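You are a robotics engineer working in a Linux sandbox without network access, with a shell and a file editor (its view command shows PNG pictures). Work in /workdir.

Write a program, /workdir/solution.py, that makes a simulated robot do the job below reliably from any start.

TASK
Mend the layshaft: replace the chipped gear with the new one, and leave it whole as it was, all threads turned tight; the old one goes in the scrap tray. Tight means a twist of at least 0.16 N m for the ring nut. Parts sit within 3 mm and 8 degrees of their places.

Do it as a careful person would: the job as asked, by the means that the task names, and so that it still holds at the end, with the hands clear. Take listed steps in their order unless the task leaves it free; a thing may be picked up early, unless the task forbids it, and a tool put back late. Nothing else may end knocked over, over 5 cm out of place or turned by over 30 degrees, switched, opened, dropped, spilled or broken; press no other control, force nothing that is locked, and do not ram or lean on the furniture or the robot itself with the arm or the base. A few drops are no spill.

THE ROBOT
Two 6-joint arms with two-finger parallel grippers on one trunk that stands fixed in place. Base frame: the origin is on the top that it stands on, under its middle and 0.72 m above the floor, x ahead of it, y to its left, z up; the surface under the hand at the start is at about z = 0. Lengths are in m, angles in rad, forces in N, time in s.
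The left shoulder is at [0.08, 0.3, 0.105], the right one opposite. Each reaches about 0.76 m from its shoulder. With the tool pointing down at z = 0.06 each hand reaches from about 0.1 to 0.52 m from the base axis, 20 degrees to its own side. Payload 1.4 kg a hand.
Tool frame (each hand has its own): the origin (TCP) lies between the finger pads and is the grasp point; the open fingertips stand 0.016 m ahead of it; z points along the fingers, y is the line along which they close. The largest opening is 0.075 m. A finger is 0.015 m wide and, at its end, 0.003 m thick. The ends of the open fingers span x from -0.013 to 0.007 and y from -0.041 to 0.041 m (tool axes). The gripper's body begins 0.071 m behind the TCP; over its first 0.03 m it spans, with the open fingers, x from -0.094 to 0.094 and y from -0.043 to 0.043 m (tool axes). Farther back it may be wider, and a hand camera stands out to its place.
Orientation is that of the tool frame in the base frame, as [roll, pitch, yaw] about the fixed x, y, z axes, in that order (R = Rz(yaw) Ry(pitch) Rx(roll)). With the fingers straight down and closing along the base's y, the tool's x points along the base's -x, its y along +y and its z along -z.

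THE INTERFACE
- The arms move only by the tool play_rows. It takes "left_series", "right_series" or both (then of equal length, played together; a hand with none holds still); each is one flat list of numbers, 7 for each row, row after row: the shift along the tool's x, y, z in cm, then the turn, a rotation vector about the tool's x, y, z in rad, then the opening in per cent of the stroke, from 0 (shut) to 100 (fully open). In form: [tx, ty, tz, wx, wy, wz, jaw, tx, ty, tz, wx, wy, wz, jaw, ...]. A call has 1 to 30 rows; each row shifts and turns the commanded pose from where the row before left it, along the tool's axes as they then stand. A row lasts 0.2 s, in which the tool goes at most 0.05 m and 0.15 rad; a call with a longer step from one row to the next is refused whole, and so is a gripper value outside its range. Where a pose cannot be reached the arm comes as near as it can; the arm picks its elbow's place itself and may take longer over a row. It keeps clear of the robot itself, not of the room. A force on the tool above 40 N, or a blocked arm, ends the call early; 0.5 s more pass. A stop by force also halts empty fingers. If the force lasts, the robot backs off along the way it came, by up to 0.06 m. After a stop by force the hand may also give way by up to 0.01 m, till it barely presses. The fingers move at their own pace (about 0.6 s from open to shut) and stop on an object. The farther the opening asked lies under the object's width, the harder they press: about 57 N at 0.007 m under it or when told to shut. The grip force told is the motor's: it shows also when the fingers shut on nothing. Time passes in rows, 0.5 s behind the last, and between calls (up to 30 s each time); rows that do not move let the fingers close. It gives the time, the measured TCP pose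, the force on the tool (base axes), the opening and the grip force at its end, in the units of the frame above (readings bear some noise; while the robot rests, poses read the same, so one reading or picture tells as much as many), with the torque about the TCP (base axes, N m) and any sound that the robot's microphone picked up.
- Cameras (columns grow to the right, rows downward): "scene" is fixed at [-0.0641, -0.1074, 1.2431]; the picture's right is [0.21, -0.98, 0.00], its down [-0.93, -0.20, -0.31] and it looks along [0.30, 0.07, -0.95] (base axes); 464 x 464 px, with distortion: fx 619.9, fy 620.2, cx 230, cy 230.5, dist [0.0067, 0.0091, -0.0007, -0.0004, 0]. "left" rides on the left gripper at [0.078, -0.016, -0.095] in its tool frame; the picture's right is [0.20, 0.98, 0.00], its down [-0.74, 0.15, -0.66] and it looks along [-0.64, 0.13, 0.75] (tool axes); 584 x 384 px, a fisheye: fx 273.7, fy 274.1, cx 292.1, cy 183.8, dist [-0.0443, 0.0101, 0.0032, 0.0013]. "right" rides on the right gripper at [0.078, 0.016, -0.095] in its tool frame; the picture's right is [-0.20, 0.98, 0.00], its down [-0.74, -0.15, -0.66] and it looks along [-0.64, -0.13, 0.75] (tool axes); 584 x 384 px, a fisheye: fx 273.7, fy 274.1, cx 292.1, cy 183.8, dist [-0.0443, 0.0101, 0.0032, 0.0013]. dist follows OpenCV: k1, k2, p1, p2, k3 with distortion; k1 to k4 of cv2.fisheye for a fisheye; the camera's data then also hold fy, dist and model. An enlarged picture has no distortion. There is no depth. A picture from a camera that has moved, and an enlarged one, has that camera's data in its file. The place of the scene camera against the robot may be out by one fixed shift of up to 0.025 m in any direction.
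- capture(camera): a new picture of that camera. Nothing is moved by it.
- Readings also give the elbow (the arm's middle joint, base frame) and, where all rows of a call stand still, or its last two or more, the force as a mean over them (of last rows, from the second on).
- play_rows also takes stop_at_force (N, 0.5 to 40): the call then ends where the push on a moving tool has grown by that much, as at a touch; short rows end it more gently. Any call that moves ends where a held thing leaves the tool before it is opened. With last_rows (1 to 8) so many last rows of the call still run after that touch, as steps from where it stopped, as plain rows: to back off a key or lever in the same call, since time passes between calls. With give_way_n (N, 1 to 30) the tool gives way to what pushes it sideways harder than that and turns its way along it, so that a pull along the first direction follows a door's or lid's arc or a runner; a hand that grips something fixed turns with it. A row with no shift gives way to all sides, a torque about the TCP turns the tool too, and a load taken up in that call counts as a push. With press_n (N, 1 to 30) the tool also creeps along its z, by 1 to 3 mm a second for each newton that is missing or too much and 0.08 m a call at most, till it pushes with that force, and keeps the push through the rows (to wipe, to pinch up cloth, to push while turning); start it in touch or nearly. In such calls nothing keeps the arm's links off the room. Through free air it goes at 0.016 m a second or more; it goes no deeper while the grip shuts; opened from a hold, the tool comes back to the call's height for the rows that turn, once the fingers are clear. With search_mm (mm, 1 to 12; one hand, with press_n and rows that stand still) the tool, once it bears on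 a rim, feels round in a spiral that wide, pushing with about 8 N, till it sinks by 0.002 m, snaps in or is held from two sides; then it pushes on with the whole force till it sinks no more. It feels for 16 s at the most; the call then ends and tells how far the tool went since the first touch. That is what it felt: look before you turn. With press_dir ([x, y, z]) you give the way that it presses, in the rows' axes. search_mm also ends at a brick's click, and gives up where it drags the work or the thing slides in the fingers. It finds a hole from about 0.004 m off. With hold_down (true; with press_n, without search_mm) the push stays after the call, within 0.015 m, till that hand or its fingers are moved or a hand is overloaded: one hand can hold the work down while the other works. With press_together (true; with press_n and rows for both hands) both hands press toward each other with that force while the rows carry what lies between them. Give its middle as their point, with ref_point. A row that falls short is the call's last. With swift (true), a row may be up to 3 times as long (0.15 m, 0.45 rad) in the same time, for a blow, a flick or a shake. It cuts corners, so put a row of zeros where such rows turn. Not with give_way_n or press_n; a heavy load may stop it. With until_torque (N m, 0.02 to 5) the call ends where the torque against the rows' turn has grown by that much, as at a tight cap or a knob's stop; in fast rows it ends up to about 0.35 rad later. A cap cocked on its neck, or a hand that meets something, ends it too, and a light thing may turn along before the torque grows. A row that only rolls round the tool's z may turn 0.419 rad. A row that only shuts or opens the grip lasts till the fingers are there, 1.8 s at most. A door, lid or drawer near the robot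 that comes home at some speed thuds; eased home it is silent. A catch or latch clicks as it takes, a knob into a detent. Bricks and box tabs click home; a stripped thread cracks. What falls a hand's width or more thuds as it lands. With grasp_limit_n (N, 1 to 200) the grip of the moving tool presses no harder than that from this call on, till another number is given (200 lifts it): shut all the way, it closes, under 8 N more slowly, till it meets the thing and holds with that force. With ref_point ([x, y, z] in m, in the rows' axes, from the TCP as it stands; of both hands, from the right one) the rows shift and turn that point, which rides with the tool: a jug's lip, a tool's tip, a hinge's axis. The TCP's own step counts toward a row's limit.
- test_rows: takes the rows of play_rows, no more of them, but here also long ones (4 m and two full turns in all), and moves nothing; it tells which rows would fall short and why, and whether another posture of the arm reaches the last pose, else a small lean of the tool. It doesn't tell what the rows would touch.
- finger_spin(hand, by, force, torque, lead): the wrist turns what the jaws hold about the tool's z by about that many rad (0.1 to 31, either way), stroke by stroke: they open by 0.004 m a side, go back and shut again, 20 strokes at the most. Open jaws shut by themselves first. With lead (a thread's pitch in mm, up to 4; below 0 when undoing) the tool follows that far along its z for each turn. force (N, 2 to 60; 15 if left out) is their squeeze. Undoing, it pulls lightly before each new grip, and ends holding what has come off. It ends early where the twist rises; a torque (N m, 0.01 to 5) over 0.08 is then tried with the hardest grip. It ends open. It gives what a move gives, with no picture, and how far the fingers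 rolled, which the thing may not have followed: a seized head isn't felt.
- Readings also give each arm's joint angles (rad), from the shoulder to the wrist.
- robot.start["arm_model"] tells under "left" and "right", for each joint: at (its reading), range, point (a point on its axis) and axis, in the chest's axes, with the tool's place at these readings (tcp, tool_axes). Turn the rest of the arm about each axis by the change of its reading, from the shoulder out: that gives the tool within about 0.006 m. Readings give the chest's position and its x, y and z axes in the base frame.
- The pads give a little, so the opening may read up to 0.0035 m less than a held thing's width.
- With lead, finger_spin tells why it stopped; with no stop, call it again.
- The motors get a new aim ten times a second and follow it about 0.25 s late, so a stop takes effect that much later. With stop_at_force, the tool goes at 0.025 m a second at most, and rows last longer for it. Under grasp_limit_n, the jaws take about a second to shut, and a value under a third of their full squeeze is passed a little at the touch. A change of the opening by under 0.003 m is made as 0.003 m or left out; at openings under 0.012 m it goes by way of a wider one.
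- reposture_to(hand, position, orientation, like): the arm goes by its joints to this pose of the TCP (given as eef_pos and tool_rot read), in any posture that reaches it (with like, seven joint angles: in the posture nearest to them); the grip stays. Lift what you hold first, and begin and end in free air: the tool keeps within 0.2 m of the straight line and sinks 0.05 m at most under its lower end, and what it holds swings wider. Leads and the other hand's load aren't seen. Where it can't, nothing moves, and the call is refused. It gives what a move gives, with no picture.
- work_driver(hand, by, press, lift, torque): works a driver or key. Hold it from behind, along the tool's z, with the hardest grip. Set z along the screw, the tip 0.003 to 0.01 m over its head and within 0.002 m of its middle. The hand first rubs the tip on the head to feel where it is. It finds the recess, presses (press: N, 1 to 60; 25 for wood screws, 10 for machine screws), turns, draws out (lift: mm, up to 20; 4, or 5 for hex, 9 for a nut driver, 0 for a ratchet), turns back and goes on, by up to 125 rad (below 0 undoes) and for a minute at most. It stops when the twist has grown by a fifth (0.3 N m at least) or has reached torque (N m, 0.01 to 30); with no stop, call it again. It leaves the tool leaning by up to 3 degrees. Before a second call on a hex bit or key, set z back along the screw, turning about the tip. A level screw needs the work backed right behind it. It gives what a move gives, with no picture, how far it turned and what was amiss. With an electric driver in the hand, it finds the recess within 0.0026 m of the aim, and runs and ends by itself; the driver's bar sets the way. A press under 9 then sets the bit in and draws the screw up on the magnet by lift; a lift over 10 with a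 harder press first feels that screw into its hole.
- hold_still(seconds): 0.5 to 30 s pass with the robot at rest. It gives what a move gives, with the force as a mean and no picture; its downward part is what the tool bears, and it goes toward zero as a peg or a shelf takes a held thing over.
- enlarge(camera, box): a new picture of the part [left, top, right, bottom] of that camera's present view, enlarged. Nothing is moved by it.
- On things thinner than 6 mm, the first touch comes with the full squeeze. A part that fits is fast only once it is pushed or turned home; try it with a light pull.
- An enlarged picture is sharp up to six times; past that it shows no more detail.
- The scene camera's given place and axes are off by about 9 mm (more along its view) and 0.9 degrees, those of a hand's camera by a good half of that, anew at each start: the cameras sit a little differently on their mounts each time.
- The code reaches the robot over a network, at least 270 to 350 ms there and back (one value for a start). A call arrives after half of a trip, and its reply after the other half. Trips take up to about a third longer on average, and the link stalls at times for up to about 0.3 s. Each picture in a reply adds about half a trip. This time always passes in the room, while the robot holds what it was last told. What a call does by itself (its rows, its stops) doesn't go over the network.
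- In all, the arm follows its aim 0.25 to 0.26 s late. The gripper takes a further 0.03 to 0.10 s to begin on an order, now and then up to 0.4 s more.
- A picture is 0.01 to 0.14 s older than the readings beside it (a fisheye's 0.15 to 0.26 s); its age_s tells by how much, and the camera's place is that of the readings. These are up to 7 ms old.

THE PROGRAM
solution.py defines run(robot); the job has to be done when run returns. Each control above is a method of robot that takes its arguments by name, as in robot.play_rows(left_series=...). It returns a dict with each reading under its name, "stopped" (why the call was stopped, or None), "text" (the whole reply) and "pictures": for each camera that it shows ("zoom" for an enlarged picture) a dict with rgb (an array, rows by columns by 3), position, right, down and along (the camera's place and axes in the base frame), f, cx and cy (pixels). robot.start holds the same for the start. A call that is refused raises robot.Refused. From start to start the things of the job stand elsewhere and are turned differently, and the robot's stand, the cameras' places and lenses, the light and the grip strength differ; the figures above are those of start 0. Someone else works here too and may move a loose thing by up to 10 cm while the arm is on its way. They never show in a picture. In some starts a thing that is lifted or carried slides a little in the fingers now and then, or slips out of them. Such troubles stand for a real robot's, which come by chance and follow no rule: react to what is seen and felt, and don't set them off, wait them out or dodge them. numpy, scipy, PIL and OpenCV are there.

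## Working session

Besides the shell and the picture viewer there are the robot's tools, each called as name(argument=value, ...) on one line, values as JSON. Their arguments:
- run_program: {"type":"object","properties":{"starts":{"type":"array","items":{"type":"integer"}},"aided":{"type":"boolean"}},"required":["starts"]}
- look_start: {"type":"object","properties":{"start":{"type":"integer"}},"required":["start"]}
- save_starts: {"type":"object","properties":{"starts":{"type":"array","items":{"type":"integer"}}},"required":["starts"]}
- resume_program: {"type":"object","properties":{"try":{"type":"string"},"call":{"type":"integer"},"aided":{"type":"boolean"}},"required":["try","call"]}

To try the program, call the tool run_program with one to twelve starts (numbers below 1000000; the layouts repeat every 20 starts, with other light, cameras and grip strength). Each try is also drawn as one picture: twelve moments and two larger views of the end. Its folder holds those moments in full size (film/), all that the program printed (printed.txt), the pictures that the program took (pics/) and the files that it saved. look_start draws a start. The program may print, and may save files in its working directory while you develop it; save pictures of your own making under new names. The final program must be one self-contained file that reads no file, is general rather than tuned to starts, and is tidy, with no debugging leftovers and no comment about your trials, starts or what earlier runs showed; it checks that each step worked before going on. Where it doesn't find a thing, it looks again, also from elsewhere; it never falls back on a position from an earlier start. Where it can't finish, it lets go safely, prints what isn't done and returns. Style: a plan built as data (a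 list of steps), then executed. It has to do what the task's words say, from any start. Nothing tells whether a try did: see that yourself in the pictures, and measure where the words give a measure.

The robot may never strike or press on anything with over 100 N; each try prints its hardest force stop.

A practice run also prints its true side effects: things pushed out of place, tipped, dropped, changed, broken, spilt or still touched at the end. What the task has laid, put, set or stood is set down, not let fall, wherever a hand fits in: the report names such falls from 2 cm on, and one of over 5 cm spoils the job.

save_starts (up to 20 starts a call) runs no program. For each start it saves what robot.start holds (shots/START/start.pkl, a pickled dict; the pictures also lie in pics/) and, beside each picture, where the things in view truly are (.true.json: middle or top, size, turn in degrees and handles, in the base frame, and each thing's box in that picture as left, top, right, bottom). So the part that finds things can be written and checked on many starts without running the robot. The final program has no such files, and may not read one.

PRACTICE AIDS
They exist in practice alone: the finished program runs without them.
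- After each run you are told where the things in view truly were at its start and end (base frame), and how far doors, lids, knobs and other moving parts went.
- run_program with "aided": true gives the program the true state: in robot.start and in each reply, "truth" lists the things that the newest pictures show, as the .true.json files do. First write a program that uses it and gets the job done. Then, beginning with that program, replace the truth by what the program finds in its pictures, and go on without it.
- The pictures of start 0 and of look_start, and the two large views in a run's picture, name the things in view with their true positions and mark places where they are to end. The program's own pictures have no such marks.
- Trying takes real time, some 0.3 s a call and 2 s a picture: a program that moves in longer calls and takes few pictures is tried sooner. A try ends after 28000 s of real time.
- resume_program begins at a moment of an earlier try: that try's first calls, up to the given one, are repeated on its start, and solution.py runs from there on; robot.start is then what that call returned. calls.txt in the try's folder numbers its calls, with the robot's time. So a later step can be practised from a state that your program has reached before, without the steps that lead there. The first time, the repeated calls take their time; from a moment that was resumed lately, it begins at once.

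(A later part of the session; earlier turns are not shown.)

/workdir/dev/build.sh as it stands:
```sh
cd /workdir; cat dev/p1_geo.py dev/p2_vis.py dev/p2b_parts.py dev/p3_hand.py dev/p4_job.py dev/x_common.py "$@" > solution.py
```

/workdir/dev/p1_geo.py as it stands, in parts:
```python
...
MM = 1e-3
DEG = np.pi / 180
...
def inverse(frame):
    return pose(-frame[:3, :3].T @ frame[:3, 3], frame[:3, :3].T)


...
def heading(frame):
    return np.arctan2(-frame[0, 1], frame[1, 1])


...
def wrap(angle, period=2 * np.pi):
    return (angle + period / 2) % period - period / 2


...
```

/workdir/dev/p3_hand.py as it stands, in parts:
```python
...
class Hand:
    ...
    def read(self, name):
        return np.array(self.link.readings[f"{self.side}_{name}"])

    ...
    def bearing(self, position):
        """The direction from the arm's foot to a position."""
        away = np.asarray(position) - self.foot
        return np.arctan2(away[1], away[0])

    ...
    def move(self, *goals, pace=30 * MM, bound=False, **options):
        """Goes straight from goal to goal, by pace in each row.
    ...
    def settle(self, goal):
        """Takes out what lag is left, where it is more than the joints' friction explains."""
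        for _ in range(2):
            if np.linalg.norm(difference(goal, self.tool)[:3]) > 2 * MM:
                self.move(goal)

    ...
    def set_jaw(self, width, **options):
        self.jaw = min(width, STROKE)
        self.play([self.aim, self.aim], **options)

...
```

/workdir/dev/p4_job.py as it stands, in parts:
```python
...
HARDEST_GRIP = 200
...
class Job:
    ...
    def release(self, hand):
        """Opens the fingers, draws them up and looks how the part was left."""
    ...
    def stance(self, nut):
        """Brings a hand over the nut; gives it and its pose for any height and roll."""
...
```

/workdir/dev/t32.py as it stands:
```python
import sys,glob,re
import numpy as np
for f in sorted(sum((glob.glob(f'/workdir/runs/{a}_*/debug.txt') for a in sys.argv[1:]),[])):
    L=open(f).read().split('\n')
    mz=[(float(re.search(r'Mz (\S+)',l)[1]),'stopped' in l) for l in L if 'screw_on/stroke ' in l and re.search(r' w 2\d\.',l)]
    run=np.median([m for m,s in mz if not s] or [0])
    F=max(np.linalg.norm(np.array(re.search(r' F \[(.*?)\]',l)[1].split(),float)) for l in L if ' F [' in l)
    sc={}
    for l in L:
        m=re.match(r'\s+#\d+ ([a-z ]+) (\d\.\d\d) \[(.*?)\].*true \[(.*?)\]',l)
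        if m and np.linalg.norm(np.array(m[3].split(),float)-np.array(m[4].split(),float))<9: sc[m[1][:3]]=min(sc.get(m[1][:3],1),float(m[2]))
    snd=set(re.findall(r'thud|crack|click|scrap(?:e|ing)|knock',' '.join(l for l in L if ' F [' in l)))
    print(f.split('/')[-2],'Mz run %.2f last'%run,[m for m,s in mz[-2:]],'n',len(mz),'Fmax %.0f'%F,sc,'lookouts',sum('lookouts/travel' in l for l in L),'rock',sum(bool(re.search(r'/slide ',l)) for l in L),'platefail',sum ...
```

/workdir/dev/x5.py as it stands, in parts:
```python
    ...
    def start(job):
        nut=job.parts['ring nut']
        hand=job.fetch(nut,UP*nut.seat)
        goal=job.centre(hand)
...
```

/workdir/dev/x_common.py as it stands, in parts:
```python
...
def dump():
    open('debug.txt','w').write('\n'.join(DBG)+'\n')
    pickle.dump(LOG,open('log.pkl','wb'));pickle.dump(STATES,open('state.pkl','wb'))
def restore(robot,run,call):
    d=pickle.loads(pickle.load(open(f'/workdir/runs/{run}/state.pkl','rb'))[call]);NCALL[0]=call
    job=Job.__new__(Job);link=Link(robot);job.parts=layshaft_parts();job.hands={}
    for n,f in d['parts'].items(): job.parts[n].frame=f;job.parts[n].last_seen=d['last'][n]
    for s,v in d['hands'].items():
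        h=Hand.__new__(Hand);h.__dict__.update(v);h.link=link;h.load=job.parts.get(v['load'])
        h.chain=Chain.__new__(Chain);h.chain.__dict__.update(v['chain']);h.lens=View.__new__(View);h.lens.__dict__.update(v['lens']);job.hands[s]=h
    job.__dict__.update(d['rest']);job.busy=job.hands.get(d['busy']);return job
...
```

run_program(starts=[62,64,66,67,69,70,72,76,77,78], aided=true)

```text
start 62: the program ran to its end; ended at 919 s after 467 calls; force stops 0; side effects: none; picture: runs/026_start62/film.png
truly, at the start (base frame, m): large gear middle [0.32, 0.05, 0.052], turned -90.0 degrees; new gear middle [0.444, -0.122, 0.018], turned 86.0 degrees; small gear middle [0.32, 0.05, 0.096], turned -90.0 degrees; bronze spacer middle [0.32, 0.05, 0.063], turned -90.0 degrees; shaft bearing middle [0.32, 0.05, 0.108], turned -90.0 degrees; ring nut middle [0.32, 0.05, 0.119], turned -90.0 degrees; chipped gear middle [0.32, 0.05, 0.074], turned -90.0 degrees; scrap tray top [0.34, -0.24, 0.016], turned -90.0 degrees; scrap tray middle [0.34, -0.24, 0.026], turned -90.0 degrees; gearbox board middle [0.325, 0.05, 0.01], turned -90.0 degrees; splined shaft middle [0.32, 0.05, 0.069], turned -90.0 degrees; mudguard middle [0.503, -0.598, 0.069], turned -90.0 degrees; leaflet middle [0.61, 0.0, 0.133], turned -92.0 degrees; old engine middle [0.336, -0.706, 0.132], turned -90.0 degrees
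truly, at the end (base frame, m): large gear middle [0.32, 0.05, 0.052], turned -90.0 degrees; new gear middle [0.32, 0.05, 0.074], turned 150.0 degrees; small gear middle [0.32, 0.051, 0.096], turned -90.0 degrees; bronze spacer middle [0.321, 0.05, 0.085], turned -69.0 degrees; shaft bearing middle [0.32, 0.05, 0.108], turned -80.0 degrees; ring nut middle [0.32, 0.05, 0.119], turned -47.0 degrees; chipped gear middle [0.335, -0.241, 0.022], turned -131.0 degrees; scrap tray top [0.34, -0.24, 0.016], turned -90.0 degrees; scrap tray middle [0.34, -0.24, 0.026], turned -90.0 degrees; gearbox board middle [0.325, 0.05, 0.01], turned -90.0 degrees; splined shaft middle [0.32, 0.05, 0.069], turned -90.0 degrees; mudguard middle [0.503, -0.598, 0.069], turned -90.0 degrees; leaflet middle [0.61, 0.0, 0.133], turned -92.0 degrees; old engine middle [0.336, -0.706, 0.132], turned -90.0 degrees
calls 467 pics 116 cpu 56

start 64: the program ran to its end; ended at 970 s after 484 calls; force stops 0; side effects: none; picture: runs/026_start64/film.png
truly, at the start (base frame, m): large gear middle [0.32, 0.05, 0.052], turned -90.0 degrees; new gear middle [0.372, -0.099, 0.018], turned -61.0 degrees; small gear middle [0.32, 0.05, 0.096], turned -90.0 degrees; bronze spacer middle [0.32, 0.05, 0.063], turned -90.0 degrees; shaft bearing middle [0.32, 0.05, 0.108], turned -90.0 degrees; ring nut middle [0.32, 0.05, 0.119], turned -90.0 degrees; chipped gear middle [0.32, 0.05, 0.074], turned -90.0 degrees; scrap tray top [0.34, -0.24, 0.016], turned -90.0 degrees; scrap tray middle [0.34, -0.24, 0.026], turned -90.0 degrees; gearbox board middle [0.325, 0.05, 0.01], turned -90.0 degrees; splined shaft middle [0.32, 0.05, 0.069], turned -90.0 degrees; mudguard middle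 [0.503, -0.598, 0.069], turned -90.0 degrees; leaflet middle [0.584, 0.012, 0.133], turned -90.0 degrees; old engine middle [0.336, -0.706, 0.132], turned -90.0 degrees; polish pot middle [0.656, -0.645, 0.015], turned -90.0 degrees
truly, at the end (base frame, m): large gear middle [0.32, 0.05, 0.052], turned -90.0 degrees; new gear middle [0.32, 0.05, 0.074], turned -30.0 degrees; small gear middle [0.32, 0.05, 0.096], turned -90.0 degrees; bronze spacer middle [0.32, 0.051, 0.085], turned -90.0 degrees; shaft bearing middle [0.32, 0.05, 0.108], turned -69.0 degrees; ring nut middle [0.32, 0.05, 0.119], turned -52.0 degrees; chipped gear middle [0.333, -0.242, 0.022], turned -131.0 degrees; scrap tray top [0.341, -0.241, 0.016], turned -90.0 degrees; scrap tray middle [0.341, -0.241, 0.026], turned -90.0 degrees; gearbox board middle [0.325, 0.05, 0.01], turned -90.0 degrees; splined shaft middle [0.32, 0.05, 0.069], turned -90.0 degrees; mudguard middle [0.503, -0.598, 0.069], turned -90.0 degrees; leaflet middle [0.584, 0.012, 0.133], turned -90.0 degrees; old engine middle [0.336, -0.706, 0.132], turned -90.0 degrees; polish pot middle [0.656, -0.645, 0.015], turned -90.0 degrees
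calls 484 pics 118 cpu 59

start 66: the program ran to its end; ended at 944 s after 484 calls; force stops 0; side effects: none; picture: runs/026_start66/film.png
truly, at the start (base frame, m): large gear middle [0.32, 0.05, 0.052], turned -90.0 degrees; new gear middle [0.37, -0.125, 0.018], turned 139.0 degrees; small gear middle [0.32, 0.05, 0.096], turned -90.0 degrees; shaft bearing middle [0.32, 0.05, 0.108], turned -90.0 degrees; ring nut middle [0.32, 0.05, 0.119], turned -90.0 degrees; chipped gear middle [0.32, 0.05, 0.074], turned -90.0 degrees; scrap tray top [0.34, -0.24, 0.016], turned -90.0 degrees; scrap tray middle [0.34, -0.24, 0.026], turned -90.0 degrees; gearbox board middle [0.325, 0.05, 0.01], turned -90.0 degrees; splined shaft middle [0.32, 0.05, 0.069], turned -90.0 degrees; mudguard middle [0.503, -0.598, 0.069], turned -90.0 degrees; leaflet middle [0.597, -0.028, 0.133], turned -87.0 degrees; old engine middle [0.336, -0.706, 0.132], turned -90.0 degrees
truly, at the end (base frame, m): large gear middle [0.32, 0.05, 0.052], turned -90.0 degrees; new gear middle [0.32, 0.05, 0.074], turned 150.0 degrees; small gear middle [0.32, 0.051, 0.096], turned -90.0 degrees; bronze spacer middle [0.32, 0.051, 0.085], turned -89.0 degrees; shaft bearing middle [0.319, 0.05, 0.108], turned -91.0 degrees; ring nut middle [0.32, 0.05, 0.119], turned -51.0 degrees; chipped gear middle [0.334, -0.241, 0.022], turned -131.0 degrees; scrap tray top [0.34, -0.24, 0.016], turned -90.0 degrees; scrap tray middle [0.34, -0.24, 0.026], turned -90.0 degrees; gearbox board middle [0.325, 0.05, 0.01], turned -90.0 degrees; splined shaft middle [0.32, 0.05, 0.069], turned -90.0 degrees; mudguard middle [0.503, -0.598, 0.069], turned -90.0 degrees; leaflet middle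 [0.597, -0.028, 0.133], turned -87.0 degrees; old engine middle [0.336, -0.706, 0.132], turned -90.0 degrees
calls 484 pics 126 cpu 63

start 67: the program ran to its end; ended at 988 s after 507 calls; force stops 0; side effects: none; picture: runs/026_start67/film.png
truly, at the start (base frame, m): large gear middle [0.32, 0.05, 0.052], turned -90.0 degrees; new gear middle [0.435, 0.023, 0.018], turned -17.0 degrees; small gear middle [0.32, 0.05, 0.096], turned -90.0 degrees; bronze spacer middle [0.32, 0.05, 0.063], turned -90.0 degrees; shaft bearing middle [0.32, 0.05, 0.108], turned -90.0 degrees; ring nut middle [0.32, 0.05, 0.119], turned -90.0 degrees; chipped gear middle [0.32, 0.05, 0.074], turned -90.0 degrees; scrap tray top [0.388, -0.193, 0.016], turned 103.0 degrees; scrap tray middle [0.388, -0.193, 0.026], turned 103.0 degrees; gearbox board middle [0.325, 0.05, 0.01], turned -90.0 degrees; leaflet middle [0.613, 0.117, 0.133], turned -86.0 degrees; splined shaft middle [0.32, 0.05, 0.069], turned -90.0 degrees; mudguard middle [0.503, -0.598, 0.069], turned -90.0 degrees; old engine middle [0.336, -0.706, 0.132], turned -90.0 degrees; polish pot middle [0.656, -0.645, 0.015], turned -90.0 degrees
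truly, at the end (base frame, m): large gear middle [0.32, 0.05, 0.052], turned -90.0 degrees; new gear middle [0.32, 0.05, 0.074], turned -90.0 degrees; small gear middle [0.32, 0.05, 0.096], turned -90.0 degrees; bronze spacer middle [0.32, 0.051, 0.085], turned -89.0 degrees; shaft bearing middle [0.32, 0.05, 0.108], turned -91.0 degrees; ring nut middle [0.32, 0.05, 0.119], turned -51.0 degrees; chipped gear middle [0.383, -0.196, 0.022], turned -125.0 degrees; scrap tray top [0.388, -0.193, 0.016], turned 103.0 degrees; scrap tray middle [0.388, -0.193, 0.026], turned 103.0 degrees; leaflet middle [0.613, 0.117, 0.133], turned -86.0 degrees; gearbox board middle [0.325, 0.05, 0.01], turned -90.0 degrees; splined shaft middle [0.32, 0.05, 0.069], turned -90.0 degrees; mudguard middle [0.503, -0.598, 0.069], turned -90.0 degrees; old engine middle [0.336, -0.706, 0.132], turned -90.0 degrees; polish pot middle [0.656, -0.645, 0.015], turned -90.0 degrees
calls 507 pics 135 cpu 88

start 69: the program ran to its end; ended at 973 s after 492 calls; force stops 0; side effects: none; picture: runs/026_start69/film.png
truly, at the start (base frame, m): large gear middle [0.32, 0.05, 0.052], turned -90.0 degrees; new gear middle [0.396, -0.124, 0.018], turned -29.0 degrees; small gear middle [0.32, 0.05, 0.096], turned -90.0 degrees; bronze spacer middle [0.32, 0.05, 0.063], turned -90.0 degrees; shaft bearing middle [0.32, 0.05, 0.108], turned -90.0 degrees; ring nut middle [0.32, 0.05, 0.119], turned -90.0 degrees; chipped gear middle [0.32, 0.05, 0.074], turned -90.0 degrees; scrap tray top [0.34, -0.24, 0.016], turned -90.0 degrees; scrap tray middle [0.34, -0.24, 0.026], turned -90.0 degrees; gearbox board middle [0.325, 0.05, 0.01], turned -90.0 degrees; splined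 shaft middle [0.32, 0.05, 0.069], turned -90.0 degrees; mudguard middle [0.503, -0.598, 0.069], turned -90.0 degrees; leaflet middle [0.601, 0.037, 0.133], turned -88.0 degrees; old engine middle [0.336, -0.706, 0.132], turned -90.0 degrees; polish pot middle [0.656, -0.645, 0.015], turned -90.0 degrees
truly, at the end (base frame, m): large gear middle [0.32, 0.05, 0.052], turned -90.0 degrees; new gear middle [0.32, 0.05, 0.074], turned -30.0 degrees; small gear middle [0.32, 0.05, 0.096], turned -90.0 degrees; bronze spacer middle [0.32, 0.051, 0.085], turned -80.0 degrees; shaft bearing middle [0.32, 0.05, 0.108], turned -88.0 degrees; ring nut middle [0.32, 0.05, 0.119], turned -67.0 degrees; chipped gear middle [0.337, -0.241, 0.022], turned -131.0 degrees; scrap tray top [0.34, -0.24, 0.016], turned -90.0 degrees; scrap tray middle [0.34, -0.24, 0.026], turned -90.0 degrees; gearbox board middle [0.325, 0.05, 0.01], turned -90.0 degrees; splined shaft middle [0.32, 0.05, 0.069], turned -90.0 degrees; mudguard middle [0.503, -0.598, 0.069], turned -90.0 degrees; leaflet middle [0.601, 0.037, 0.133], turned -88.0 degrees; old engine middle [0.336, -0.706, 0.132], turned -90.0 degrees
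171 set_aside bearing : the bearing slipped out of the fingers
calls 492 pics 124 cpu 63

start 70: the program ran to its end; ended at 944 s after 476 calls; force stops 0; side effects: none; picture: runs/026_start70/film.png
truly, at the start (base frame, m): large gear middle [0.32, 0.05, 0.052], turned -90.0 degrees; new gear middle [0.425, -0.099, 0.018], turned 23.0 degrees; small gear middle [0.32, 0.05, 0.096], turned -90.0 degrees; shaft bearing middle [0.32, 0.05, 0.108], turned -90.0 degrees; ring nut middle [0.32, 0.05, 0.119], turned -90.0 degrees; chipped gear middle [0.32, 0.05, 0.074], turned -90.0 degrees; scrap tray top [0.34, -0.24, 0.016], turned -90.0 degrees; scrap tray middle [0.34, -0.24, 0.026], turned -90.0 degrees; gearbox board middle [0.325, 0.05, 0.01], turned -90.0 degrees; splined shaft middle [0.32, 0.05, 0.069], turned -90.0 degrees; mudguard middle [0.503, -0.598, 0.069], turned -90.0 degrees; leaflet middle [0.613, -0.04, 0.133], turned -96.0 degrees; old engine middle [0.336, -0.706, 0.132], turned -90.0 degrees
truly, at the end (base frame, m): large gear middle [0.32, 0.05, 0.052], turned -90.0 degrees; new gear middle [0.32, 0.05, 0.074], turned 30.0 degrees; small gear middle [0.32, 0.05, 0.096], turned -90.0 degrees; bronze spacer middle [0.32, 0.05, 0.085], turned -89.0 degrees; shaft bearing middle [0.32, 0.05, 0.108], turned -91.0 degrees; ring nut middle [0.32, 0.05, 0.119], turned -52.0 degrees; chipped gear middle [0.335, -0.242, 0.022], turned -132.0 degrees; scrap tray top [0.34, -0.24, 0.016], turned -90.0 degrees; scrap tray middle [0.34, -0.24, 0.026], turned -90.0 degrees; gearbox board middle [0.325, 0.05, 0.01], turned -90.0 degrees; splined shaft middle [0.32, 0.05, 0.069], turned -90.0 degrees; mudguard middle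 [0.503, -0.598, 0.069], turned -90.0 degrees; leaflet middle [0.613, -0.04, 0.133], turned -96.0 degrees; old engine middle [0.336, -0.706, 0.132], turned -90.0 degrees
calls 476 pics 121 cpu 62

start 72: the program ran to its end; ended at 981 s after 504 calls; force stops 0; side effects: none; picture: runs/026_start72/film.png
truly, at the start (base frame, m): large gear middle [0.32, 0.05, 0.052], turned -90.0 degrees; new gear middle [0.391, -0.071, 0.018], turned 58.0 degrees; small gear middle [0.32, 0.05, 0.096], turned -90.0 degrees; shaft bearing middle [0.32, 0.05, 0.108], turned -90.0 degrees; ring nut middle [0.32, 0.05, 0.119], turned -90.0 degrees; chipped gear middle [0.32, 0.05, 0.074], turned -90.0 degrees; scrap tray top [0.34, -0.24, 0.016], turned -90.0 degrees; scrap tray middle [0.34, -0.24, 0.026], turned -90.0 degrees; leaflet middle [0.586, 0.122, 0.133], turned -90.0 degrees; gearbox board middle [0.325, 0.05, 0.01], turned -90.0 degrees; splined shaft middle [0.32, 0.05, 0.069], turned -90.0 degrees; mudguard middle [0.503, -0.598, 0.069], turned -90.0 degrees; old engine middle [0.336, -0.706, 0.132], turned -90.0 degrees
truly, at the end (base frame, m): large gear middle [0.32, 0.05, 0.052], turned -90.0 degrees; new gear middle [0.32, 0.051, 0.074], turned 90.0 degrees; small gear middle [0.32, 0.051, 0.096], turned -90.0 degrees; bronze spacer middle [0.32, 0.051, 0.085], turned -90.0 degrees; shaft bearing middle [0.32, 0.05, 0.108], turned -90.0 degrees; ring nut middle [0.32, 0.05, 0.119], turned -51.0 degrees; chipped gear middle [0.336, -0.242, 0.022], turned -130.0 degrees; scrap tray top [0.342, -0.243, 0.016], turned -90.0 degrees; scrap tray middle [0.342, -0.243, 0.026], turned -90.0 degrees; leaflet middle [0.586, 0.122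, 0.133], turned -90.0 degrees; gearbox board middle [0.325, 0.05, 0.01], turned -90.0 degrees; splined shaft middle [0.32, 0.05, 0.069], turned -90.0 degrees; mudguard middle [0.503, -0.598, 0.069], turned -90.0 degrees; old engine middle [0.336, -0.706, 0.132], turned -90.0 degrees
238 mount new gear : the new gear is not where it should be
calls 504 pics 131 cpu 68

start 76: the program ran to its end; ended at 985 s after 503 calls; force stops 0; side effects: none; picture: runs/026_start76/film.png
truly, at the start (base frame, m): large gear middle [0.32, 0.05, 0.052], turned -90.0 degrees; new gear middle [0.41, -0.073, 0.018], turned 57.0 degrees; small gear middle [0.32, 0.05, 0.096], turned -90.0 degrees; shaft bearing middle [0.32, 0.05, 0.108], turned -90.0 degrees; ring nut middle [0.32, 0.05, 0.119], turned -90.0 degrees; chipped gear middle [0.32, 0.05, 0.074], turned -90.0 degrees; scrap tray top [0.34, -0.24, 0.016], turned -90.0 degrees; scrap tray middle [0.34, -0.24, 0.026], turned -90.0 degrees; gearbox board middle [0.325, 0.05, 0.01], turned -90.0 degrees; splined shaft middle [0.32, 0.05, 0.069], turned -90.0 degrees; leaflet middle [0.58, 0.05, 0.133], turned -90.0 degrees; mudguard middle [0.503, -0.598, 0.069], turned -90.0 degrees; old engine middle [0.336, -0.706, 0.132], turned -90.0 degrees
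truly, at the end (base frame, m): large gear middle [0.32, 0.05, 0.052], turned -90.0 degrees; new gear middle [0.32, 0.05, 0.074], turned 90.0 degrees; small gear middle [0.32, 0.05, 0.096], turned -90.0 degrees; bronze spacer middle [0.32, 0.05, 0.085], turned -91.0 degrees; shaft bearing middle [0.32, 0.05, 0.108], turned -91.0 degrees; ring nut middle [0.32, 0.05, 0.119], turned -49.0 degrees; chipped gear middle [0.337, -0.239, 0.022], turned -131.0 degrees; scrap tray top [0.34, -0.237, 0.016], turned -90.0 degrees; scrap tray middle [0.34, -0.237, 0.026], turned -90.0 degrees; gearbox board middle [0.325, 0.05, 0.01], turned -90.0 degrees; splined shaft middle [0.32, 0.05, 0.069], turned -90.0 degrees; leaflet middle [0.58, 0.05, 0.133], turned -90.0 degrees; mudguard middle [0.503, -0.598, 0.069], turned -90.0 degrees; old engine middle [0.336, -0.706, 0.132], turned -90.0 degrees
calls 503 pics 130 cpu 64

start 77: the program ran to its end; ended at 962 s after 489 calls; force stops 0; side effects: none; picture: runs/026_start77/film.png
truly, at the start (base frame, m): large gear middle [0.32, 0.05, 0.052], turned -90.0 degrees; new gear middle [0.419, -0.1, 0.018], turned -116.0 degrees; small gear middle [0.32, 0.05, 0.096], turned -90.0 degrees; shaft bearing middle [0.32, 0.05, 0.108], turned -90.0 degrees; ring nut middle [0.32, 0.05, 0.119], turned -90.0 degrees; chipped gear middle [0.32, 0.05, 0.074], turned -90.0 degrees; scrap tray top [0.34, -0.24, 0.016], turned -90.0 degrees; scrap tray middle [0.34, -0.24, 0.026], turned -90.0 degrees; gearbox board middle [0.325, 0.05, 0.01], turned -90.0 degrees; splined shaft middle [0.32, 0.05, 0.069], turned -90.0 degrees; leaflet middle [0.601, 0.073, 0.133], turned -93.0 degrees; mudguard middle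 [0.503, -0.598, 0.069], turned -90.0 degrees; old engine middle [0.336, -0.706, 0.132], turned -90.0 degrees
truly, at the end (base frame, m): large gear middle [0.32, 0.05, 0.052], turned -90.0 degrees; new gear middle [0.32, 0.05, 0.074], turned -90.0 degrees; small gear middle [0.32, 0.05, 0.096], turned -150.0 degrees; bronze spacer middle [0.32, 0.05, 0.085], turned -90.0 degrees; shaft bearing middle [0.32, 0.05, 0.108], turned -91.0 degrees; ring nut middle [0.32, 0.05, 0.119], turned -65.0 degrees; chipped gear middle [0.335, -0.243, 0.022], turned -132.0 degrees; scrap tray top [0.34, -0.24, 0.016], turned -90.0 degrees; scrap tray middle [0.34, -0.24, 0.026], turned -90.0 degrees; gearbox board middle [0.325, 0.05, 0.01], turned -90.0 degrees; splined shaft middle [0.32, 0.05, 0.069], turned -90.0 degrees; leaflet middle [0.601, 0.073, 0.133], turned -93.0 degrees; mudguard middle [0.503, -0.598, 0.069], turned -90.0 degrees; old engine middle [0.336, -0.706, 0.132], turned -90.0 degrees
calls 489 pics 124 cpu 59

start 78: the program ran to its end; ended at 941 s after 476 calls; force stops 0; side effects: none; picture: runs/026_start78/film.png
truly, at the start (base frame, m): large gear middle [0.32, 0.05, 0.052], turned -90.0 degrees; new gear middle [0.322, -0.097, 0.018], turned 17.0 degrees; small gear middle [0.32, 0.05, 0.096], turned -90.0 degrees; shaft bearing middle [0.32, 0.05, 0.108], turned -90.0 degrees; ring nut middle [0.32, 0.05, 0.119], turned -90.0 degrees; chipped gear middle [0.32, 0.05, 0.074], turned -90.0 degrees; scrap tray top [0.34, -0.24, 0.016], turned -90.0 degrees; scrap tray middle [0.34, -0.24, 0.026], turned -90.0 degrees; gearbox board middle [0.325, 0.05, 0.01], turned -90.0 degrees; splined shaft middle [0.32,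 0.05, 0.069], turned -90.0 degrees; leaflet middle [0.587, 0.068, 0.133], turned -90.0 degrees; mudguard middle [0.503, -0.598, 0.069], turned -90.0 degrees; old engine middle [0.336, -0.706, 0.132], turned -90.0 degrees; polish pot middle [0.656, -0.645, 0.015], turned -90.0 degrees
truly, at the end (base frame, m): large gear middle [0.32, 0.05, 0.052], turned -90.0 degrees; new gear middle [0.32, 0.05, 0.074], turned 30.0 degrees; small gear middle [0.32, 0.05, 0.096], turned -90.0 degrees; bronze spacer middle [0.32, 0.051, 0.085], turned -90.0 degrees; shaft bearing middle [0.32, 0.05, 0.108], turned -90.0 degrees; ring nut middle [0.32, 0.05, 0.119], turned -54.0 degrees; chipped gear middle [0.336, -0.242, 0.022], turned -132.0 degrees; scrap tray top [0.34, -0.24, 0.016], turned -90.0 degrees; scrap tray middle [0.34, -0.24, 0.026], turned -90.0 degrees; gearbox board middle [0.325, 0.05, 0.01], turned -90.0 degrees; splined shaft middle [0.32, 0.05, 0.069], turned -90.0 degrees; leaflet middle [0.587, 0.068, 0.133], turned -90.0 degrees; mudguard middle [0.503, -0.598, 0.069], turned -90.0 degrees; old engine middle [0.336, -0.706, 0.132], turned -90.0 degrees; polish pot middle [0.656, -0.645, 0.015], turned -90.0 degrees
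calls 476 pics 118 cpu 59
```

```bash
cd /workdir; python3 dev/t32.py 026 | cut -c1-200; grep -n "stroke \|STEP\|ring nut" runs/026_start62/debug.txt | grep -v "w 3[0-9]\." | sed -e 's/lag \[[^]]*\]//' -e 's/in tool \[[^]]*\]//' -e 's/tilt \[[^]]*\]//' | cut -c1-190 | sed -n '14,200p'
```

```text
026_start62 Mz run 0.09 last [-0.16, 0.72] n 20 Fmax 23 {'rin': 0.5, 'new': 0.47, 'bea': 0.65, 'sma': 0.66, 'spa': 0.57, 'chi': 0.53} lookouts 4 rock 0 platefail 0 traynone 0 
026_start64 Mz run 0.08 last [-0.19, 0.41] n 20 Fmax 19 {'rin': 0.48, 'new': 0.63, 'bea': 0.64, 'sma': 0.63, 'spa': 0.59, 'chi': 0.51} lookouts 4 rock 0 platefail 0 traynone 0 
026_start66 Mz run 0.10 last [-0.18, 0.4] n 20 Fmax 17 {'rin': 0.48, 'new': 0.64, 'bea': 0.63, 'sma': 0.57, 'spa': 0.56, 'chi': 0.53} lookouts 4 rock 0 platefail 0 traynone 0 
026_start67 Mz run 0.09 last [-0.24, 0.48] n 21 Fmax 21 {'rin': 0.45, 'new': 0.58, 'bea': 0.6, 'sma': 0.65, 'spa': 0.58, 'chi': 0.5} lookouts 6 rock 0 platefail 0 traynone 0 
026_start69 Mz run 0.08 last [-0.17, 0.5] n 20 Fmax 18 {'rin': 0.48, 'new': 0.62, 'bea': 0.62, 'sma': 0.65, 'spa': 0.56, 'chi': 0.51} lookouts 4 rock 0 platefail 0 traynone 0 
026_start70 Mz run 0.08 last [-0.17, 0.62] n 21 Fmax 20 {'rin': 0.44, 'new': 0.64, 'bea': 0.62, 'sma': 0.59, 'spa': 0.53, 'chi': 0.5} lookouts 4 rock 0 platefail 0 traynone 0 
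026_start72 Mz run 0.08 last [-0.23, 0.46] n 20 Fmax 20 {'rin': 0.46, 'new': 0.64, 'bea': 0.62, 'sma': 0.66, 'spa': 0.58, 'chi': 0.51} lookouts 5 rock 0 platefail 0 traynone 0 
026_start76 Mz run 0.08 last [-0.24, 0.55] n 21 Fmax 21 {'rin': 0.5, 'new': 0.61, 'bea': 0.64, 'sma': 0.68, 'spa': 0.58, 'chi': 0.5} lookouts 4 rock 0 platefail 0 traynone 0 
026_start77 Mz run 0.08 last [-0.12, 0.5] n 20 Fmax 17 {'rin': 0.48, 'new': 0.69, 'bea': 0.64, 'sma': 0.66, 'spa': 0.58, 'chi': 0.56} lookouts 4 rock 0 platefail 0 traynone 0 
026_start78 Mz run 0.09 last [-0.22, 0.39] n 20 Fmax 20 {'rin': 0.48, 'new': 0.69, 'bea': 0.64, 'sma': 0.65, 'spa': 0.58, 'chi': 0.52} lookouts 4 rock 0 platefail 0 traynone 0 
49:    #15 ring nut 0.69 [  0.23   0.32 113.52]  yaw 90.0  true [  0.    0.  113.5] -90.0 0
52:STEP 35 take_stock new gear cpu 7 t 48.9
57:STEP 40 unscrew ring nut cpu 9 t 55.6
61:    #20 ring nut 0.50 [ -0.07  -0.14 113.75]  yaw 90.0  true [  0.    0.  113.5] -90.0 0
66:   49 unscrew/stroke l p [  0.55  -0.09 116.8 ] yaw 15 ln 2 q4 1.40  F [-6.3  5.6 -6.5] Mz -0.1 w 26.2 51.6   
70:   53 unscrew/stroke l p [ -0.7    0.02 117.62] yaw 15 ln 2 q4 1.40  F [ 3.6 -4.3  1.3] Mz -0.06 w 26.7 52.5   
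74:    #22 ring nut 0.59 [ -0.05   0.14 114.45]  yaw 0.0  true [  0.    0.  114.5] 146.0 0
76:   59 unscrew/stroke l p [ -1.64   0.2  117.53] yaw 15 ln 2 q4 1.41  F [ 2.8 -4.5 -0.7] Mz -0.07 w 26.6 52.0   
81:   64 unscrew/stroke l p [ -1.2    0.11 117.59] yaw 14 ln 2 q4 1.40  F [ 2.5 -4.7  1.1] Mz -0.12 w 26.4 51.9   
85:   68 unscrew/stroke l p [ -0.76   0.22 118.23] yaw 15 ln 2 q4 1.41  F [ 2.8 -1.7 -0.6] Mz -0.08 w 26.6 52.2   
89:    #24 ring nut 0.61 [ -0.13   0.39 116.04]  yaw 0.0  true [  0.    0.  115.5] 142.0 0
91:   74 unscrew/stroke l p [ -1.07  -0.26 119.56] yaw 15 ln 2 q4 1.41  F [ 5.1 -5.9  1.6] Mz -0.02 w 26.4 52.1   
95:   78 unscrew/stroke l p [ -1.34  -0.16 120.2 ] yaw 15 ln 2 q4 1.41  F [ 5.7 -7.9  1.3] Mz -0.07 w 26.6 51.7   
99:   82 unscrew/stroke l p [ -1.74  -0.01 121.21] yaw 15 ln 2 q4 1.42  F [ 7.4 -4.2  1.7] Mz -0.11 w 26.4 52.0   
103:    #26 ring nut 0.59 [ -0.18   0.02 116.89]  yaw 0.0  true [  0.    0.  117.5] 138.0 0
106:   89 unscrew/stroke l p [ -0.29   0.14 120.07] yaw 14 ln 2 q4 1.41  F [ 7.  -6.   2.9] Mz -0.1 w 26.2 51.8   
110:   93 unscrew/stroke l p [ -0.21   0.54 119.99] yaw 15 ln 2 q4 1.41  F [ 2.5 -3.3  0.8] Mz -0.08 w 26.8 52.1   
114:   97 unscrew/stroke l p [  0.4    0.   121.03] yaw 15 ln 2 q4 1.42  F [ 1.3 -0.9 -1.9] Mz -0.09 w 26.4 52.3   
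118:    #28 ring nut 0.56 [ -0.1    0.4  118.57]  yaw 0.0  true [  0.    0.  118.5] 135.0 0
120:   103 unscrew/stroke l p [  0.42   0.06 122.85] yaw 15 ln 2 q4 1.41  F [ 7.4 -6.   4.8] Mz -0.11 w 26.2 51.7   
124:   107 unscrew/stroke l p [  0.11  -0.21 122.7 ] yaw 15 ln 2 q4 1.42  F [ 5.8 -5.6  2.4] Mz -0.09 w 26.7 52.2   
128:   111 unscrew/stroke l p [ -0.39   0.17 123.17] yaw 15 ln 2 q4 1.43  F [ 3.1 -2.8 -1.1] Mz -0.05 w 26.2 52.6   
132:    #30 ring nut 0.59 [ -0.14   0.57 119.96]  yaw 0.0  true [  0.    0.  119.5] 131.0 0
134:   117 unscrew/stroke l p [ -0.02  -0.31 123.62] yaw 15 ln 2 q4 1.42  F [-0.4 -0.5 -1.7] Mz -0.09 w 26.4 52.2   
140:   123 unscrew/stroke l p [ -1.65  -0.36 123.14] yaw 15 ln 1 q4 1.42  F [ 3.7 -6.7  1.7] Mz -0.08 w 26.6 51.8   
147:   130 unscrew/stroke l p [ -2.53  -1.08 123.39] yaw 15 ln 1 q4 1.42  F [ 6.8 -6.8  2.6] Mz -0.07 w 26.6 52.1   
153:    #32 ring nut 0.53 [ -0.22   0.56 121.19]  yaw 0.0  true [  0.    0.  120.5] 129.0 0
156:   139 unscrew/stroke l p [ -0.74   0.76 124.46] yaw 14 ln 2 q4 1.44  F [ 3.9 -4.9  1.7] Mz -0.07 w 26.6 52.1   
162:   145 unscrew/stroke l p [ -0.29   0.1  125.5 ] yaw 15 ln 2 q4 1.44  F [ 0.8 -0.8 -0.3] Mz -0.01 w 26.6 51.9   
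165:    #33 ring nut 0.55 [  0.64  -0.87 134.05]  yaw 119.3  true [  1.   -2.  136.5] 8.0 1
167:    #34 ring nut 0.69 [  8.17 170.58  47.4 ]  yaw 88.2  true [ 10.  172.   51.5] -23.0 2
173:    #35 ring nut 0.64 [  7.11 171.28  11.42]  yaw 88.3  true [  9.  172.   14.5] -24.0 0
174:STEP 156 set_aside bearing cpu 15 t 330.9
191:STEP 172 set_aside small gear cpu 17 t 358.8
208:STEP 188 set_aside spacer cpu 22 t 390.1
226:STEP 205 scrap chipped gear cpu 23 t 421.9
251:STEP 229 mount new gear cpu 29 t 469.1
274:STEP 251 mount spacer cpu 35 t 505.8
302:STEP 278 mount small gear cpu 39 t 546.0
328:STEP 303 mount bearing cpu 44 t 583.0
352:STEP 326 screw_on ring nut cpu 46 t 617.2
354:    #86 ring nut 0.63 [  8.15 170.77  11.91]  yaw 88.3  true [  9.  172.   14.5] -24.0 0
359:    #87 ring nut 0.63 [  8.87 171.    34.74]  yaw 88.4  true [ 10.  172.   37.5] -23.0 1
362:    #89 ring nut 0.60 [ -0.31  -1.06 136.55]  yaw 79.9  true [ -1.   -1.  137.5] -32.0 1
365:    #91 ring nut 0.61 [ -1.22   0.67 134.81]  yaw 80.2  true [ -2.    1.  135.5] -32.0 0
368:    #93 ring nut 0.60 [ -0.18   0.36 133.85]  yaw 80.4  true [  0.    1.  134.5] -31.0 0
376:    #95 ring nut 0.53 [ -0.42   0.16 121.92]  yaw 80.3  true [  0.    0.  121.5] -31.0 0
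381:    #97 ring nut 0.56 [  0.18  -0.23 121.11]  yaw 80.3  true [  0.    0.  121.5] -31.0 0
384:    #99 ring nut 0.55 [  0.58  -0.55 120.49]  yaw 80.3  true [  0.    0.  121.5] -31.0 0
389:   363 screw_on/stroke l p [ -0.03  -0.4  122.13] yaw -104 ln 2 q4 1.42  F [ 0.8 -2.8  5.7] Mz 0.13 w 26.8 51.8   
394:   368 screw_on/stroke l p [  0.08  -0.25 122.68] yaw -104 ln 2 q4 1.41  F [ 4.2 -4.4  7.6] Mz 0.07 w 26.2 51.9   
398:    #101 ring nut 0.60 [  0.33  -0.08 120.23]  yaw -0.0  true [  0.    0.  120.5] 90.0 0
401:   375 screw_on/stroke l p [  0.3   -0.28 123.36] yaw -104 ln 2 q4 1.42  F [ 6.  -6.   4.9] Mz 0.11 w 26.4 52.4   
405:   379 screw_on/stroke l p [  1.03  -0.47 124.11] yaw -104 ln 2 q4 1.42  F [ 6.  -6.7  3.9] Mz 0.11 w 26.8 52.3   
409:   383 screw_on/stroke l p [  0.44  -0.01 123.03] yaw -104 ln 2 q4 1.42  F [ 3.4 -3.2  2. ] Mz 0.05 w 26.4 52.2   
413:    #103 ring nut 0.59 [ -0.09  -0.39 119.37]  yaw 0.0  true [  0.    0.  119.5] 94.0 0
415:   389 screw_on/stroke l p [  0.84   0.94 122.29] yaw -105 ln 2 q4 1.42  F [-3.6  6.  -0.4] Mz 0.11 w 26.6 52.3   
419:   393 screw_on/stroke l p [  0.78   1.17 121.92] yaw -104 ln 1 q4 1.42  F [ 5.  -4.8  5.1] Mz 0.09 w 26.7 52.0   
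423:   397 screw_on/stroke l p [  0.93   1.51 121.86] yaw -105 ln 2 q4 1.42  F [ 5.8 -5.5  6.9] Mz 0.1 w 26.6 51.9   
427:    #105 ring nut 0.59 [ -0.01  -0.35 117.81]  yaw -0.0  true [  0.    0.  118.5] 97.0 0
430:   404 screw_on/stroke l p [  1.37  -0.11 121.5 ] yaw -104 ln 2 q4 1.41  F [ 2.3 -2.7  0.6] Mz 0.11 w 26.6 51.4   
434:   408 screw_on/stroke l p [  1.91   2.   120.47] yaw -104 ln 1 q4 1.41  F [ 4.5 -3.4  4.9] Mz 0.07 w 26.7 52.3   
439:   413 screw_on/stroke l p [  2.18   0.37 121.63] yaw -104 ln 2 q4 1.40  F [ 4.6 -5.   5.7] Mz 0.04 w 26.6 52.3   
443:    #107 ring nut 0.60 [  0.14  -0.14 116.81]  yaw 0.0  true [  0.    0.  116.5] 100.0 0
446:   420 screw_on/stroke l p [  0.5   -0.34 121.3 ] yaw -104 ln 2 q4 1.41  F [ 5.1 -5.   3.5] Mz 0.09 w 26.6 52.1   
450:   424 screw_on/stroke l p [  0.27   0.13 119.36] yaw -105 ln 2 q4 1.41  F [ 2.7 -3.7  3. ] Mz 0.08 w 26.6 52.1   
455:   429 screw_on/stroke l p [  0.41  -0.75 119.53] yaw -104 ln 2 q4 1.40  F [ 4.8 -4.8  4.9] Mz 0.07 w 26.2 51.6   
459:    #109 ring nut 0.56 [  0.04  -0.28 115.66]  yaw 0.0  true [  0.    0.  115.5] 104.0 0
461:   435 screw_on/stroke l p [  1.07  -0.72 119.25] yaw -104 ln 2 q4 1.40  F [ 0.1 -1.4  2.8] Mz 0.1 w 26.8 52.4   
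465:   439 screw_on/stroke l p [  1.24   1.34 119.43] yaw -104 ln 1 q4 1.41  F [ 1.3 -2.7  1.7] Mz 0.08 w 26.4 52.2   
470:   444 screw_on/stroke l p [  0.85  -0.2  118.48] yaw -103 ln 2 q4 1.40  F [ 5.1 -5.7  3.3] Mz 0.09 w 26.4 51.8   
474:    #111 ring nut 0.56 [  0.03  -0.03 114.31]  yaw -0.0  true [  0.    0.  114.5] 107.0 0
476:   450 screw_on/stroke l p [  0.43  -0.64 117.61] yaw -105 ln 2 q4 1.39  F [ 5.9 -5.9  4.8] Mz 0.08 w 26.7 52.3   
481:   455 screw_on/stroke l p [  0.07  -0.71 118.07] yaw -15 ln 2 q4 1.41  F [ 4.9 -3.9  4.1] Mz -0.16 w 26.2 52.6  stopped in row 7 (left hand): the torque 
485:    #113 ring nut 0.57 [ -0.08  -0.41 113.95]  yaw 0.0  true [  0.    0.  113.5] -42.0 0
487:   461 screw_on/stroke l p [ -0.66  -1.25 117.1 ] yaw 6 ln 2 q4 1.41  F [-6.   6.7 -0.4] Mz 0.72 w 26.6 52.4   
492:    #115 ring nut 0.58 [ -0.32  -0.47 113.95]  yaw -9.3  true [  0.    0.  113.5] -47.0 0
493:STEP 466 park cpu 56 t 914.7
```

```bash
cd /workdir; ls dev | tr '\n' ' '; grep -h "true.*ring\|ring nut" /dev/null; for r in 024_start25 024_start28 024_start33 025_start41 025_start55 025_start59 026_start69 026_start77 026_start78; do echo $r $(awk '/STEP.*screw_on/{f=1} f&&/ring nut .*true/{print $(NF-1)}' runs/$r/debug.txt | tr '\n' ' '); done; tail -3 runs/026_start78/calls.txt; grep STEP runs/026_start78/debug.txt
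```

```text
base0.py build.sh dbg.py ed.py kin.py lg.py mont.py old_p2b.py old_p3.py old_p3b.py old_p3c.py old_p4.py old_p4b.py old_p4c.py p1_geo.py p2_vis.py p2b_parts.py p3_hand.py p4_job.py t1.py t10.py t11.py t12.py t13.py t14.py t15.py t16.py t17.py t18.py t19.py t2.py t20.py t21.py t22.py t23.py t24.py t25.py t26.py t27.py t28.py t29.py t3.py t30.py t31.py t32.py t33.py t4.py t5.py t6.py t7.py t8.py t9.py trays.pkl vis.py x1.py x2.py x3.py x4.py x5.py x6.py x7.py x8.py x9.py x_common.py 024_start25 -71.0 -72.0 -50.0 -50.0 -50.0 -50.0 -50.0 71.0 75.0 77.0 80.0 83.0 86.0 -43.0 -51.0
024_start28 -16.0 -16.0 7.0 8.0 8.0 8.0 8.0 131.0 135.0 139.0 143.0 146.0 150.0 16.0 7.0
024_start33 -24.0 -24.0 -53.0 -54.0 -54.0 -55.0 -55.0 -55.0 68.0 72.0 76.0 80.0 84.0 87.0 -63.0 -70.0
025_start41 -105.0 -105.0 -52.0 -52.0 -52.0 -52.0 69.0 72.0 76.0 -38.0 70.0 74.0 77.0 -50.0 -52.0
025_start55 -72.0 -72.0 -53.0 -53.0 -53.0 -53.0 -53.0 -53.0 70.0 73.0 78.0 82.0 86.0 90.0 83.0 -45.0 -53.0
025_start59 -60.0 -60.0 -51.0 -50.0 -50.0 -50.0 71.0 75.0 78.0 82.0 85.0 89.0 -56.0 -65.0
026_start69 -25.0 -25.0 -52.0 -52.0 -52.0 -51.0 -51.0 71.0 76.0 80.0 84.0 85.0 88.0 -63.0 -67.0
026_start77 -21.0 -21.0 -49.0 -50.0 -50.0 -50.0 -50.0 -50.0 72.0 75.0 79.0 81.0 84.0 87.0 -59.0 -65.0
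026_start78 -26.0 -27.0 -54.0 -54.0 -54.0 -54.0 -54.0 66.0 70.0 73.0 76.0 80.0 83.0 -50.0 -54.0
474 936.9 s enlarge
475 937.6 s enlarge
476 941.0 s play_rows
STEP 0 survey left cpu 0 t 0.0
STEP 17 survey right cpu 4 t 22.1
STEP 35 take_stock new gear cpu 7 t 49.5
STEP 40 unscrew ring nut cpu 9 t 56.4
STEP 165 set_aside bearing cpu 15 t 348.9
STEP 181 set_aside small gear cpu 17 t 377.2
STEP 198 set_aside spacer cpu 21 t 409.2
STEP 215 scrap chipped gear cpu 23 t 441.4
STEP 237 mount new gear cpu 30 t 487.7
STEP 259 mount spacer cpu 37 t 523.5
STEP 284 mount small gear cpu 40 t 562.9
STEP 311 mount bearing cpu 47 t 602.7
STEP 335 screw_on ring nut cpu 50 t 638.6
STEP 475 park cpu 59 t 936.5
```

```bash
cd /workdir; cat > dev/x10.py <<'E'
def run(robot):
    call = 475 if robot.start['time'] > 500 else 40
    job = restore(robot, '026_start78', call)
    nut = job.parts['ring nut']
    hand, grip = job.stance(nut)
    z = nut.seat
    hand.move(*(grip(z, r) for r in np.linspace(0, -40 * DEG, 8)), pace=5 * MM)
    hand.move(*(grip(z, r) for r in np.linspace(-40 * DEG, -30 * DEG, 5)), pace=5 * MM)
    print('free', hand.read('wrist_torque')[2])
    hand.settle(grip(z, -30 * DEG))
    hand.set_jaw(0, grasp_limit_n=HARDEST_GRIP)
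    out = []
    for r in np.arange(-29, 12, 1.0):
        hand.move(grip(z, r * DEG), bound=True)
        out.append('%.1f:%.2f' % (wrap(heading(hand.tool) - hand.bearing(np.zeros(3))) / DEG + 30, hand.read('wrist_torque')[2]))
    print(' '.join(out))
    dump()
E
sh dev/build.sh dev/x10.py
```

```text
(no output)
```

resume_program(try="026_start78", call=475, aided=true)

```text
start 78: the program ran to its end; ended at 993 s after 49 calls; force stops 0; side effects: ls nut is still touched; picture: runs/027_start78/film.png
truly, at the start (base frame, m): large gear middle [0.32, 0.05, 0.052], turned -90.0 degrees; new gear middle [0.322, -0.097, 0.018], turned 17.0 degrees; small gear middle [0.32, 0.05, 0.096], turned -90.0 degrees; shaft bearing middle [0.32, 0.05, 0.108], turned -90.0 degrees; ring nut middle [0.32, 0.05, 0.119], turned -90.0 degrees; chipped gear middle [0.32, 0.05, 0.074], turned -90.0 degrees; scrap tray top [0.34, -0.24, 0.016], turned -90.0 degrees; scrap tray middle [0.34, -0.24, 0.026], turned -90.0 degrees; gearbox board middle [0.325, 0.05, 0.01], turned -90.0 degrees; splined shaft middle [0.32, 0.05, 0.069], turned -90.0 degrees; leaflet middle [0.587, 0.068, 0.133], turned -90.0 degrees; mudguard middle [0.503, -0.598, 0.069], turned -90.0 degrees; old engine middle [0.336, -0.706, 0.132], turned -90.0 degrees; polish pot middle [0.656, -0.645, 0.015], turned -90.0 degrees
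truly, at the end (base frame, m): large gear middle [0.32, 0.05, 0.052], turned -90.0 degrees; new gear middle [0.32, 0.05, 0.074], turned 30.0 degrees; small gear middle [0.32, 0.05, 0.096], turned -90.0 degrees; bronze spacer middle [0.32, 0.051, 0.085], turned -90.0 degrees; shaft bearing middle [0.32, 0.05, 0.108], turned -90.0 degrees; ring nut middle [0.32, 0.05, 0.12], turned -17.0 degrees; chipped gear middle [0.336, -0.242, 0.022], turned -132.0 degrees; scrap tray top [0.34, -0.24, 0.016], turned -90.0 degrees; splined shaft middle [0.32, 0.05, 0.069], turned -90.0 degrees; gearbox board middle [0.325, 0.05, 0.01], turned -90.0 degrees; scrap tray middle [0.34, -0.24, 0.026], turned -90.0 degrees; leaflet middle [0.587, 0.068, 0.133], turned -90.0 degrees; mudguard middle [0.503, -0.598, 0.069], turned -90.0 degrees; old engine middle [0.336, -0.706, 0.132], turned -90.0 degrees; polish pot middle [0.656, -0.645, 0.015], turned -90.0 degrees
free -0.01
-0.5:-0.17 -0.4:-0.26 0.2:-0.34 1.0:-0.38 2.5:-0.29 3.2:-0.29 4.2:-0.36 5.4:-0.34 6.3:-0.35 7.3:-0.27 8.2:-0.32 9.3:-0.30 10.2:-0.33 11.3:-0.28 12.7:-0.28 13.8:-0.27 15.1:-0.24 15.9:-0.24 17.1:-0.21 18.1:-0.20 19.2:-0.22 20.2:-0.17 21.4:-0.18 22.6:-0.15 23.5:-0.14 24.5:-0.16 25.7:-0.14 26.8:-0.13 27.9:-0.14 28.9:-0.14 29.7:-0.06 30.9:-0.07 32.0:-0.06 32.8:-0.08 33.8:-0.08 35.1:-0.06 36.2:-0.08 37.1:-0.06 37.9:-0.08 39.0:-0.09 40.1:-0.08
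```

resume_program(try="026_start78", call=40, aided=true)

```text
start 78: the program ran to its end; ended at 118 s after 51 calls; force stops 0; side effects: ls nut is still touched; picture: runs/028_start78/film.png
truly, at the start (base frame, m): large gear middle [0.32, 0.05, 0.052], turned -90.0 degrees; new gear middle [0.322, -0.097, 0.018], turned 17.0 degrees; small gear middle [0.32, 0.05, 0.096], turned -90.0 degrees; shaft bearing middle [0.32, 0.05, 0.108], turned -90.0 degrees; ring nut middle [0.32, 0.05, 0.119], turned -90.0 degrees; chipped gear middle [0.32, 0.05, 0.074], turned -90.0 degrees; scrap tray top [0.34, -0.24, 0.016], turned -90.0 degrees; scrap tray middle [0.34, -0.24, 0.026], turned -90.0 degrees; gearbox board middle [0.325, 0.05, 0.01], turned -90.0 degrees; splined shaft middle [0.32, 0.05, 0.069], turned -90.0 degrees; leaflet middle [0.587, 0.068, 0.133], turned -90.0 degrees; mudguard middle [0.503, -0.598, 0.069], turned -90.0 degrees; old engine middle [0.336, -0.706, 0.132], turned -90.0 degrees; polish pot middle [0.656, -0.645, 0.015], turned -90.0 degrees
truly, at the end (base frame, m): large gear middle [0.32, 0.05, 0.052], turned -90.0 degrees; new gear middle [0.322, -0.097, 0.018], turned 17.0 degrees; small gear middle [0.32, 0.05, 0.096], turned -90.0 degrees; bronze spacer middle [0.32, 0.05, 0.085], turned -90.0 degrees; shaft bearing middle [0.32, 0.05, 0.108], turned -90.0 degrees; ring nut middle [0.32, 0.05, 0.12], turned -50.0 degrees; chipped gear middle [0.32, 0.05, 0.074], turned -90.0 degrees; scrap tray top [0.34, -0.24, 0.016], turned -90.0 degrees; splined shaft middle [0.32, 0.05, 0.069], turned -90.0 degrees; gearbox board middle [0.325, 0.05, 0.01], turned -90.0 degrees; scrap tray middle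 [0.34, -0.24, 0.026], turned -90.0 degrees; leaflet middle [0.587, 0.068, 0.133], turned -90.0 degrees; mudguard middle [0.503, -0.598, 0.069], turned -90.0 degrees; old engine middle [0.336, -0.706, 0.132], turned -90.0 degrees; polish pot middle [0.656, -0.645, 0.015], turned -90.0 degrees
free -0.03
-0.1:-0.18 -0.0:-0.22 0.8:-0.36 1.7:-0.34 2.5:-0.32 3.8:-0.40 4.7:-0.40 5.6:-0.32 6.6:-0.37 7.5:-0.33 9.0:-0.32 9.8:-0.31 10.8:-0.25 11.9:-0.28 12.6:-0.26 14.0:-0.25 14.8:-0.21 16.3:-0.18 17.4:-0.24 18.5:-0.18 19.4:-0.17 20.5:-0.19 21.5:-0.21 22.6:-0.17 23.7:-0.13 24.9:-0.12 26.0:-0.09 27.1:-0.10 28.0:-0.07 29.4:-0.04 30.4:-0.05 31.2:-0.12 32.2:-0.08 33.1:-0.08 33.9:-0.10 35.3:-0.08 36.2:-0.11 37.1:-0.07 37.9:-0.04 39.2:-0.08 40.1:-0.07
```

```bash
cd /workdir; cat > dev/x11.py <<'E'
def run(robot):
    job = restore(robot, '026_start78', 475)
    nut = job.parts['ring nut']
    hand, grip = job.stance(nut)
    z = nut.seat
    hand.move(*(grip(z, r) for r in np.linspace(0, 30 * DEG, 8)), pace=5 * MM)
    hand.settle(grip(z, 30 * DEG))
    hand.set_jaw(0, grasp_limit_n=HARDEST_GRIP)
    out = []
    for r in np.arange(28, -12, -2.0):
        hand.move(grip(z, r * DEG), bound=True)
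        out.append('%.1f:%.2f%s' % (wrap(heading(hand.tool) - hand.bearing(np.zeros(3))) / DEG - 30, hand.read('wrist_torque')[2], hand.link.readings.get('sound') or ''))
    print(' '.join(out))
    hand.load = nut; hand.held = inverse(hand.tool) @ nut.frame
    job.release(hand)
    dump()
E
sh dev/build.sh dev/x11.py
```

```text
(no output)
```

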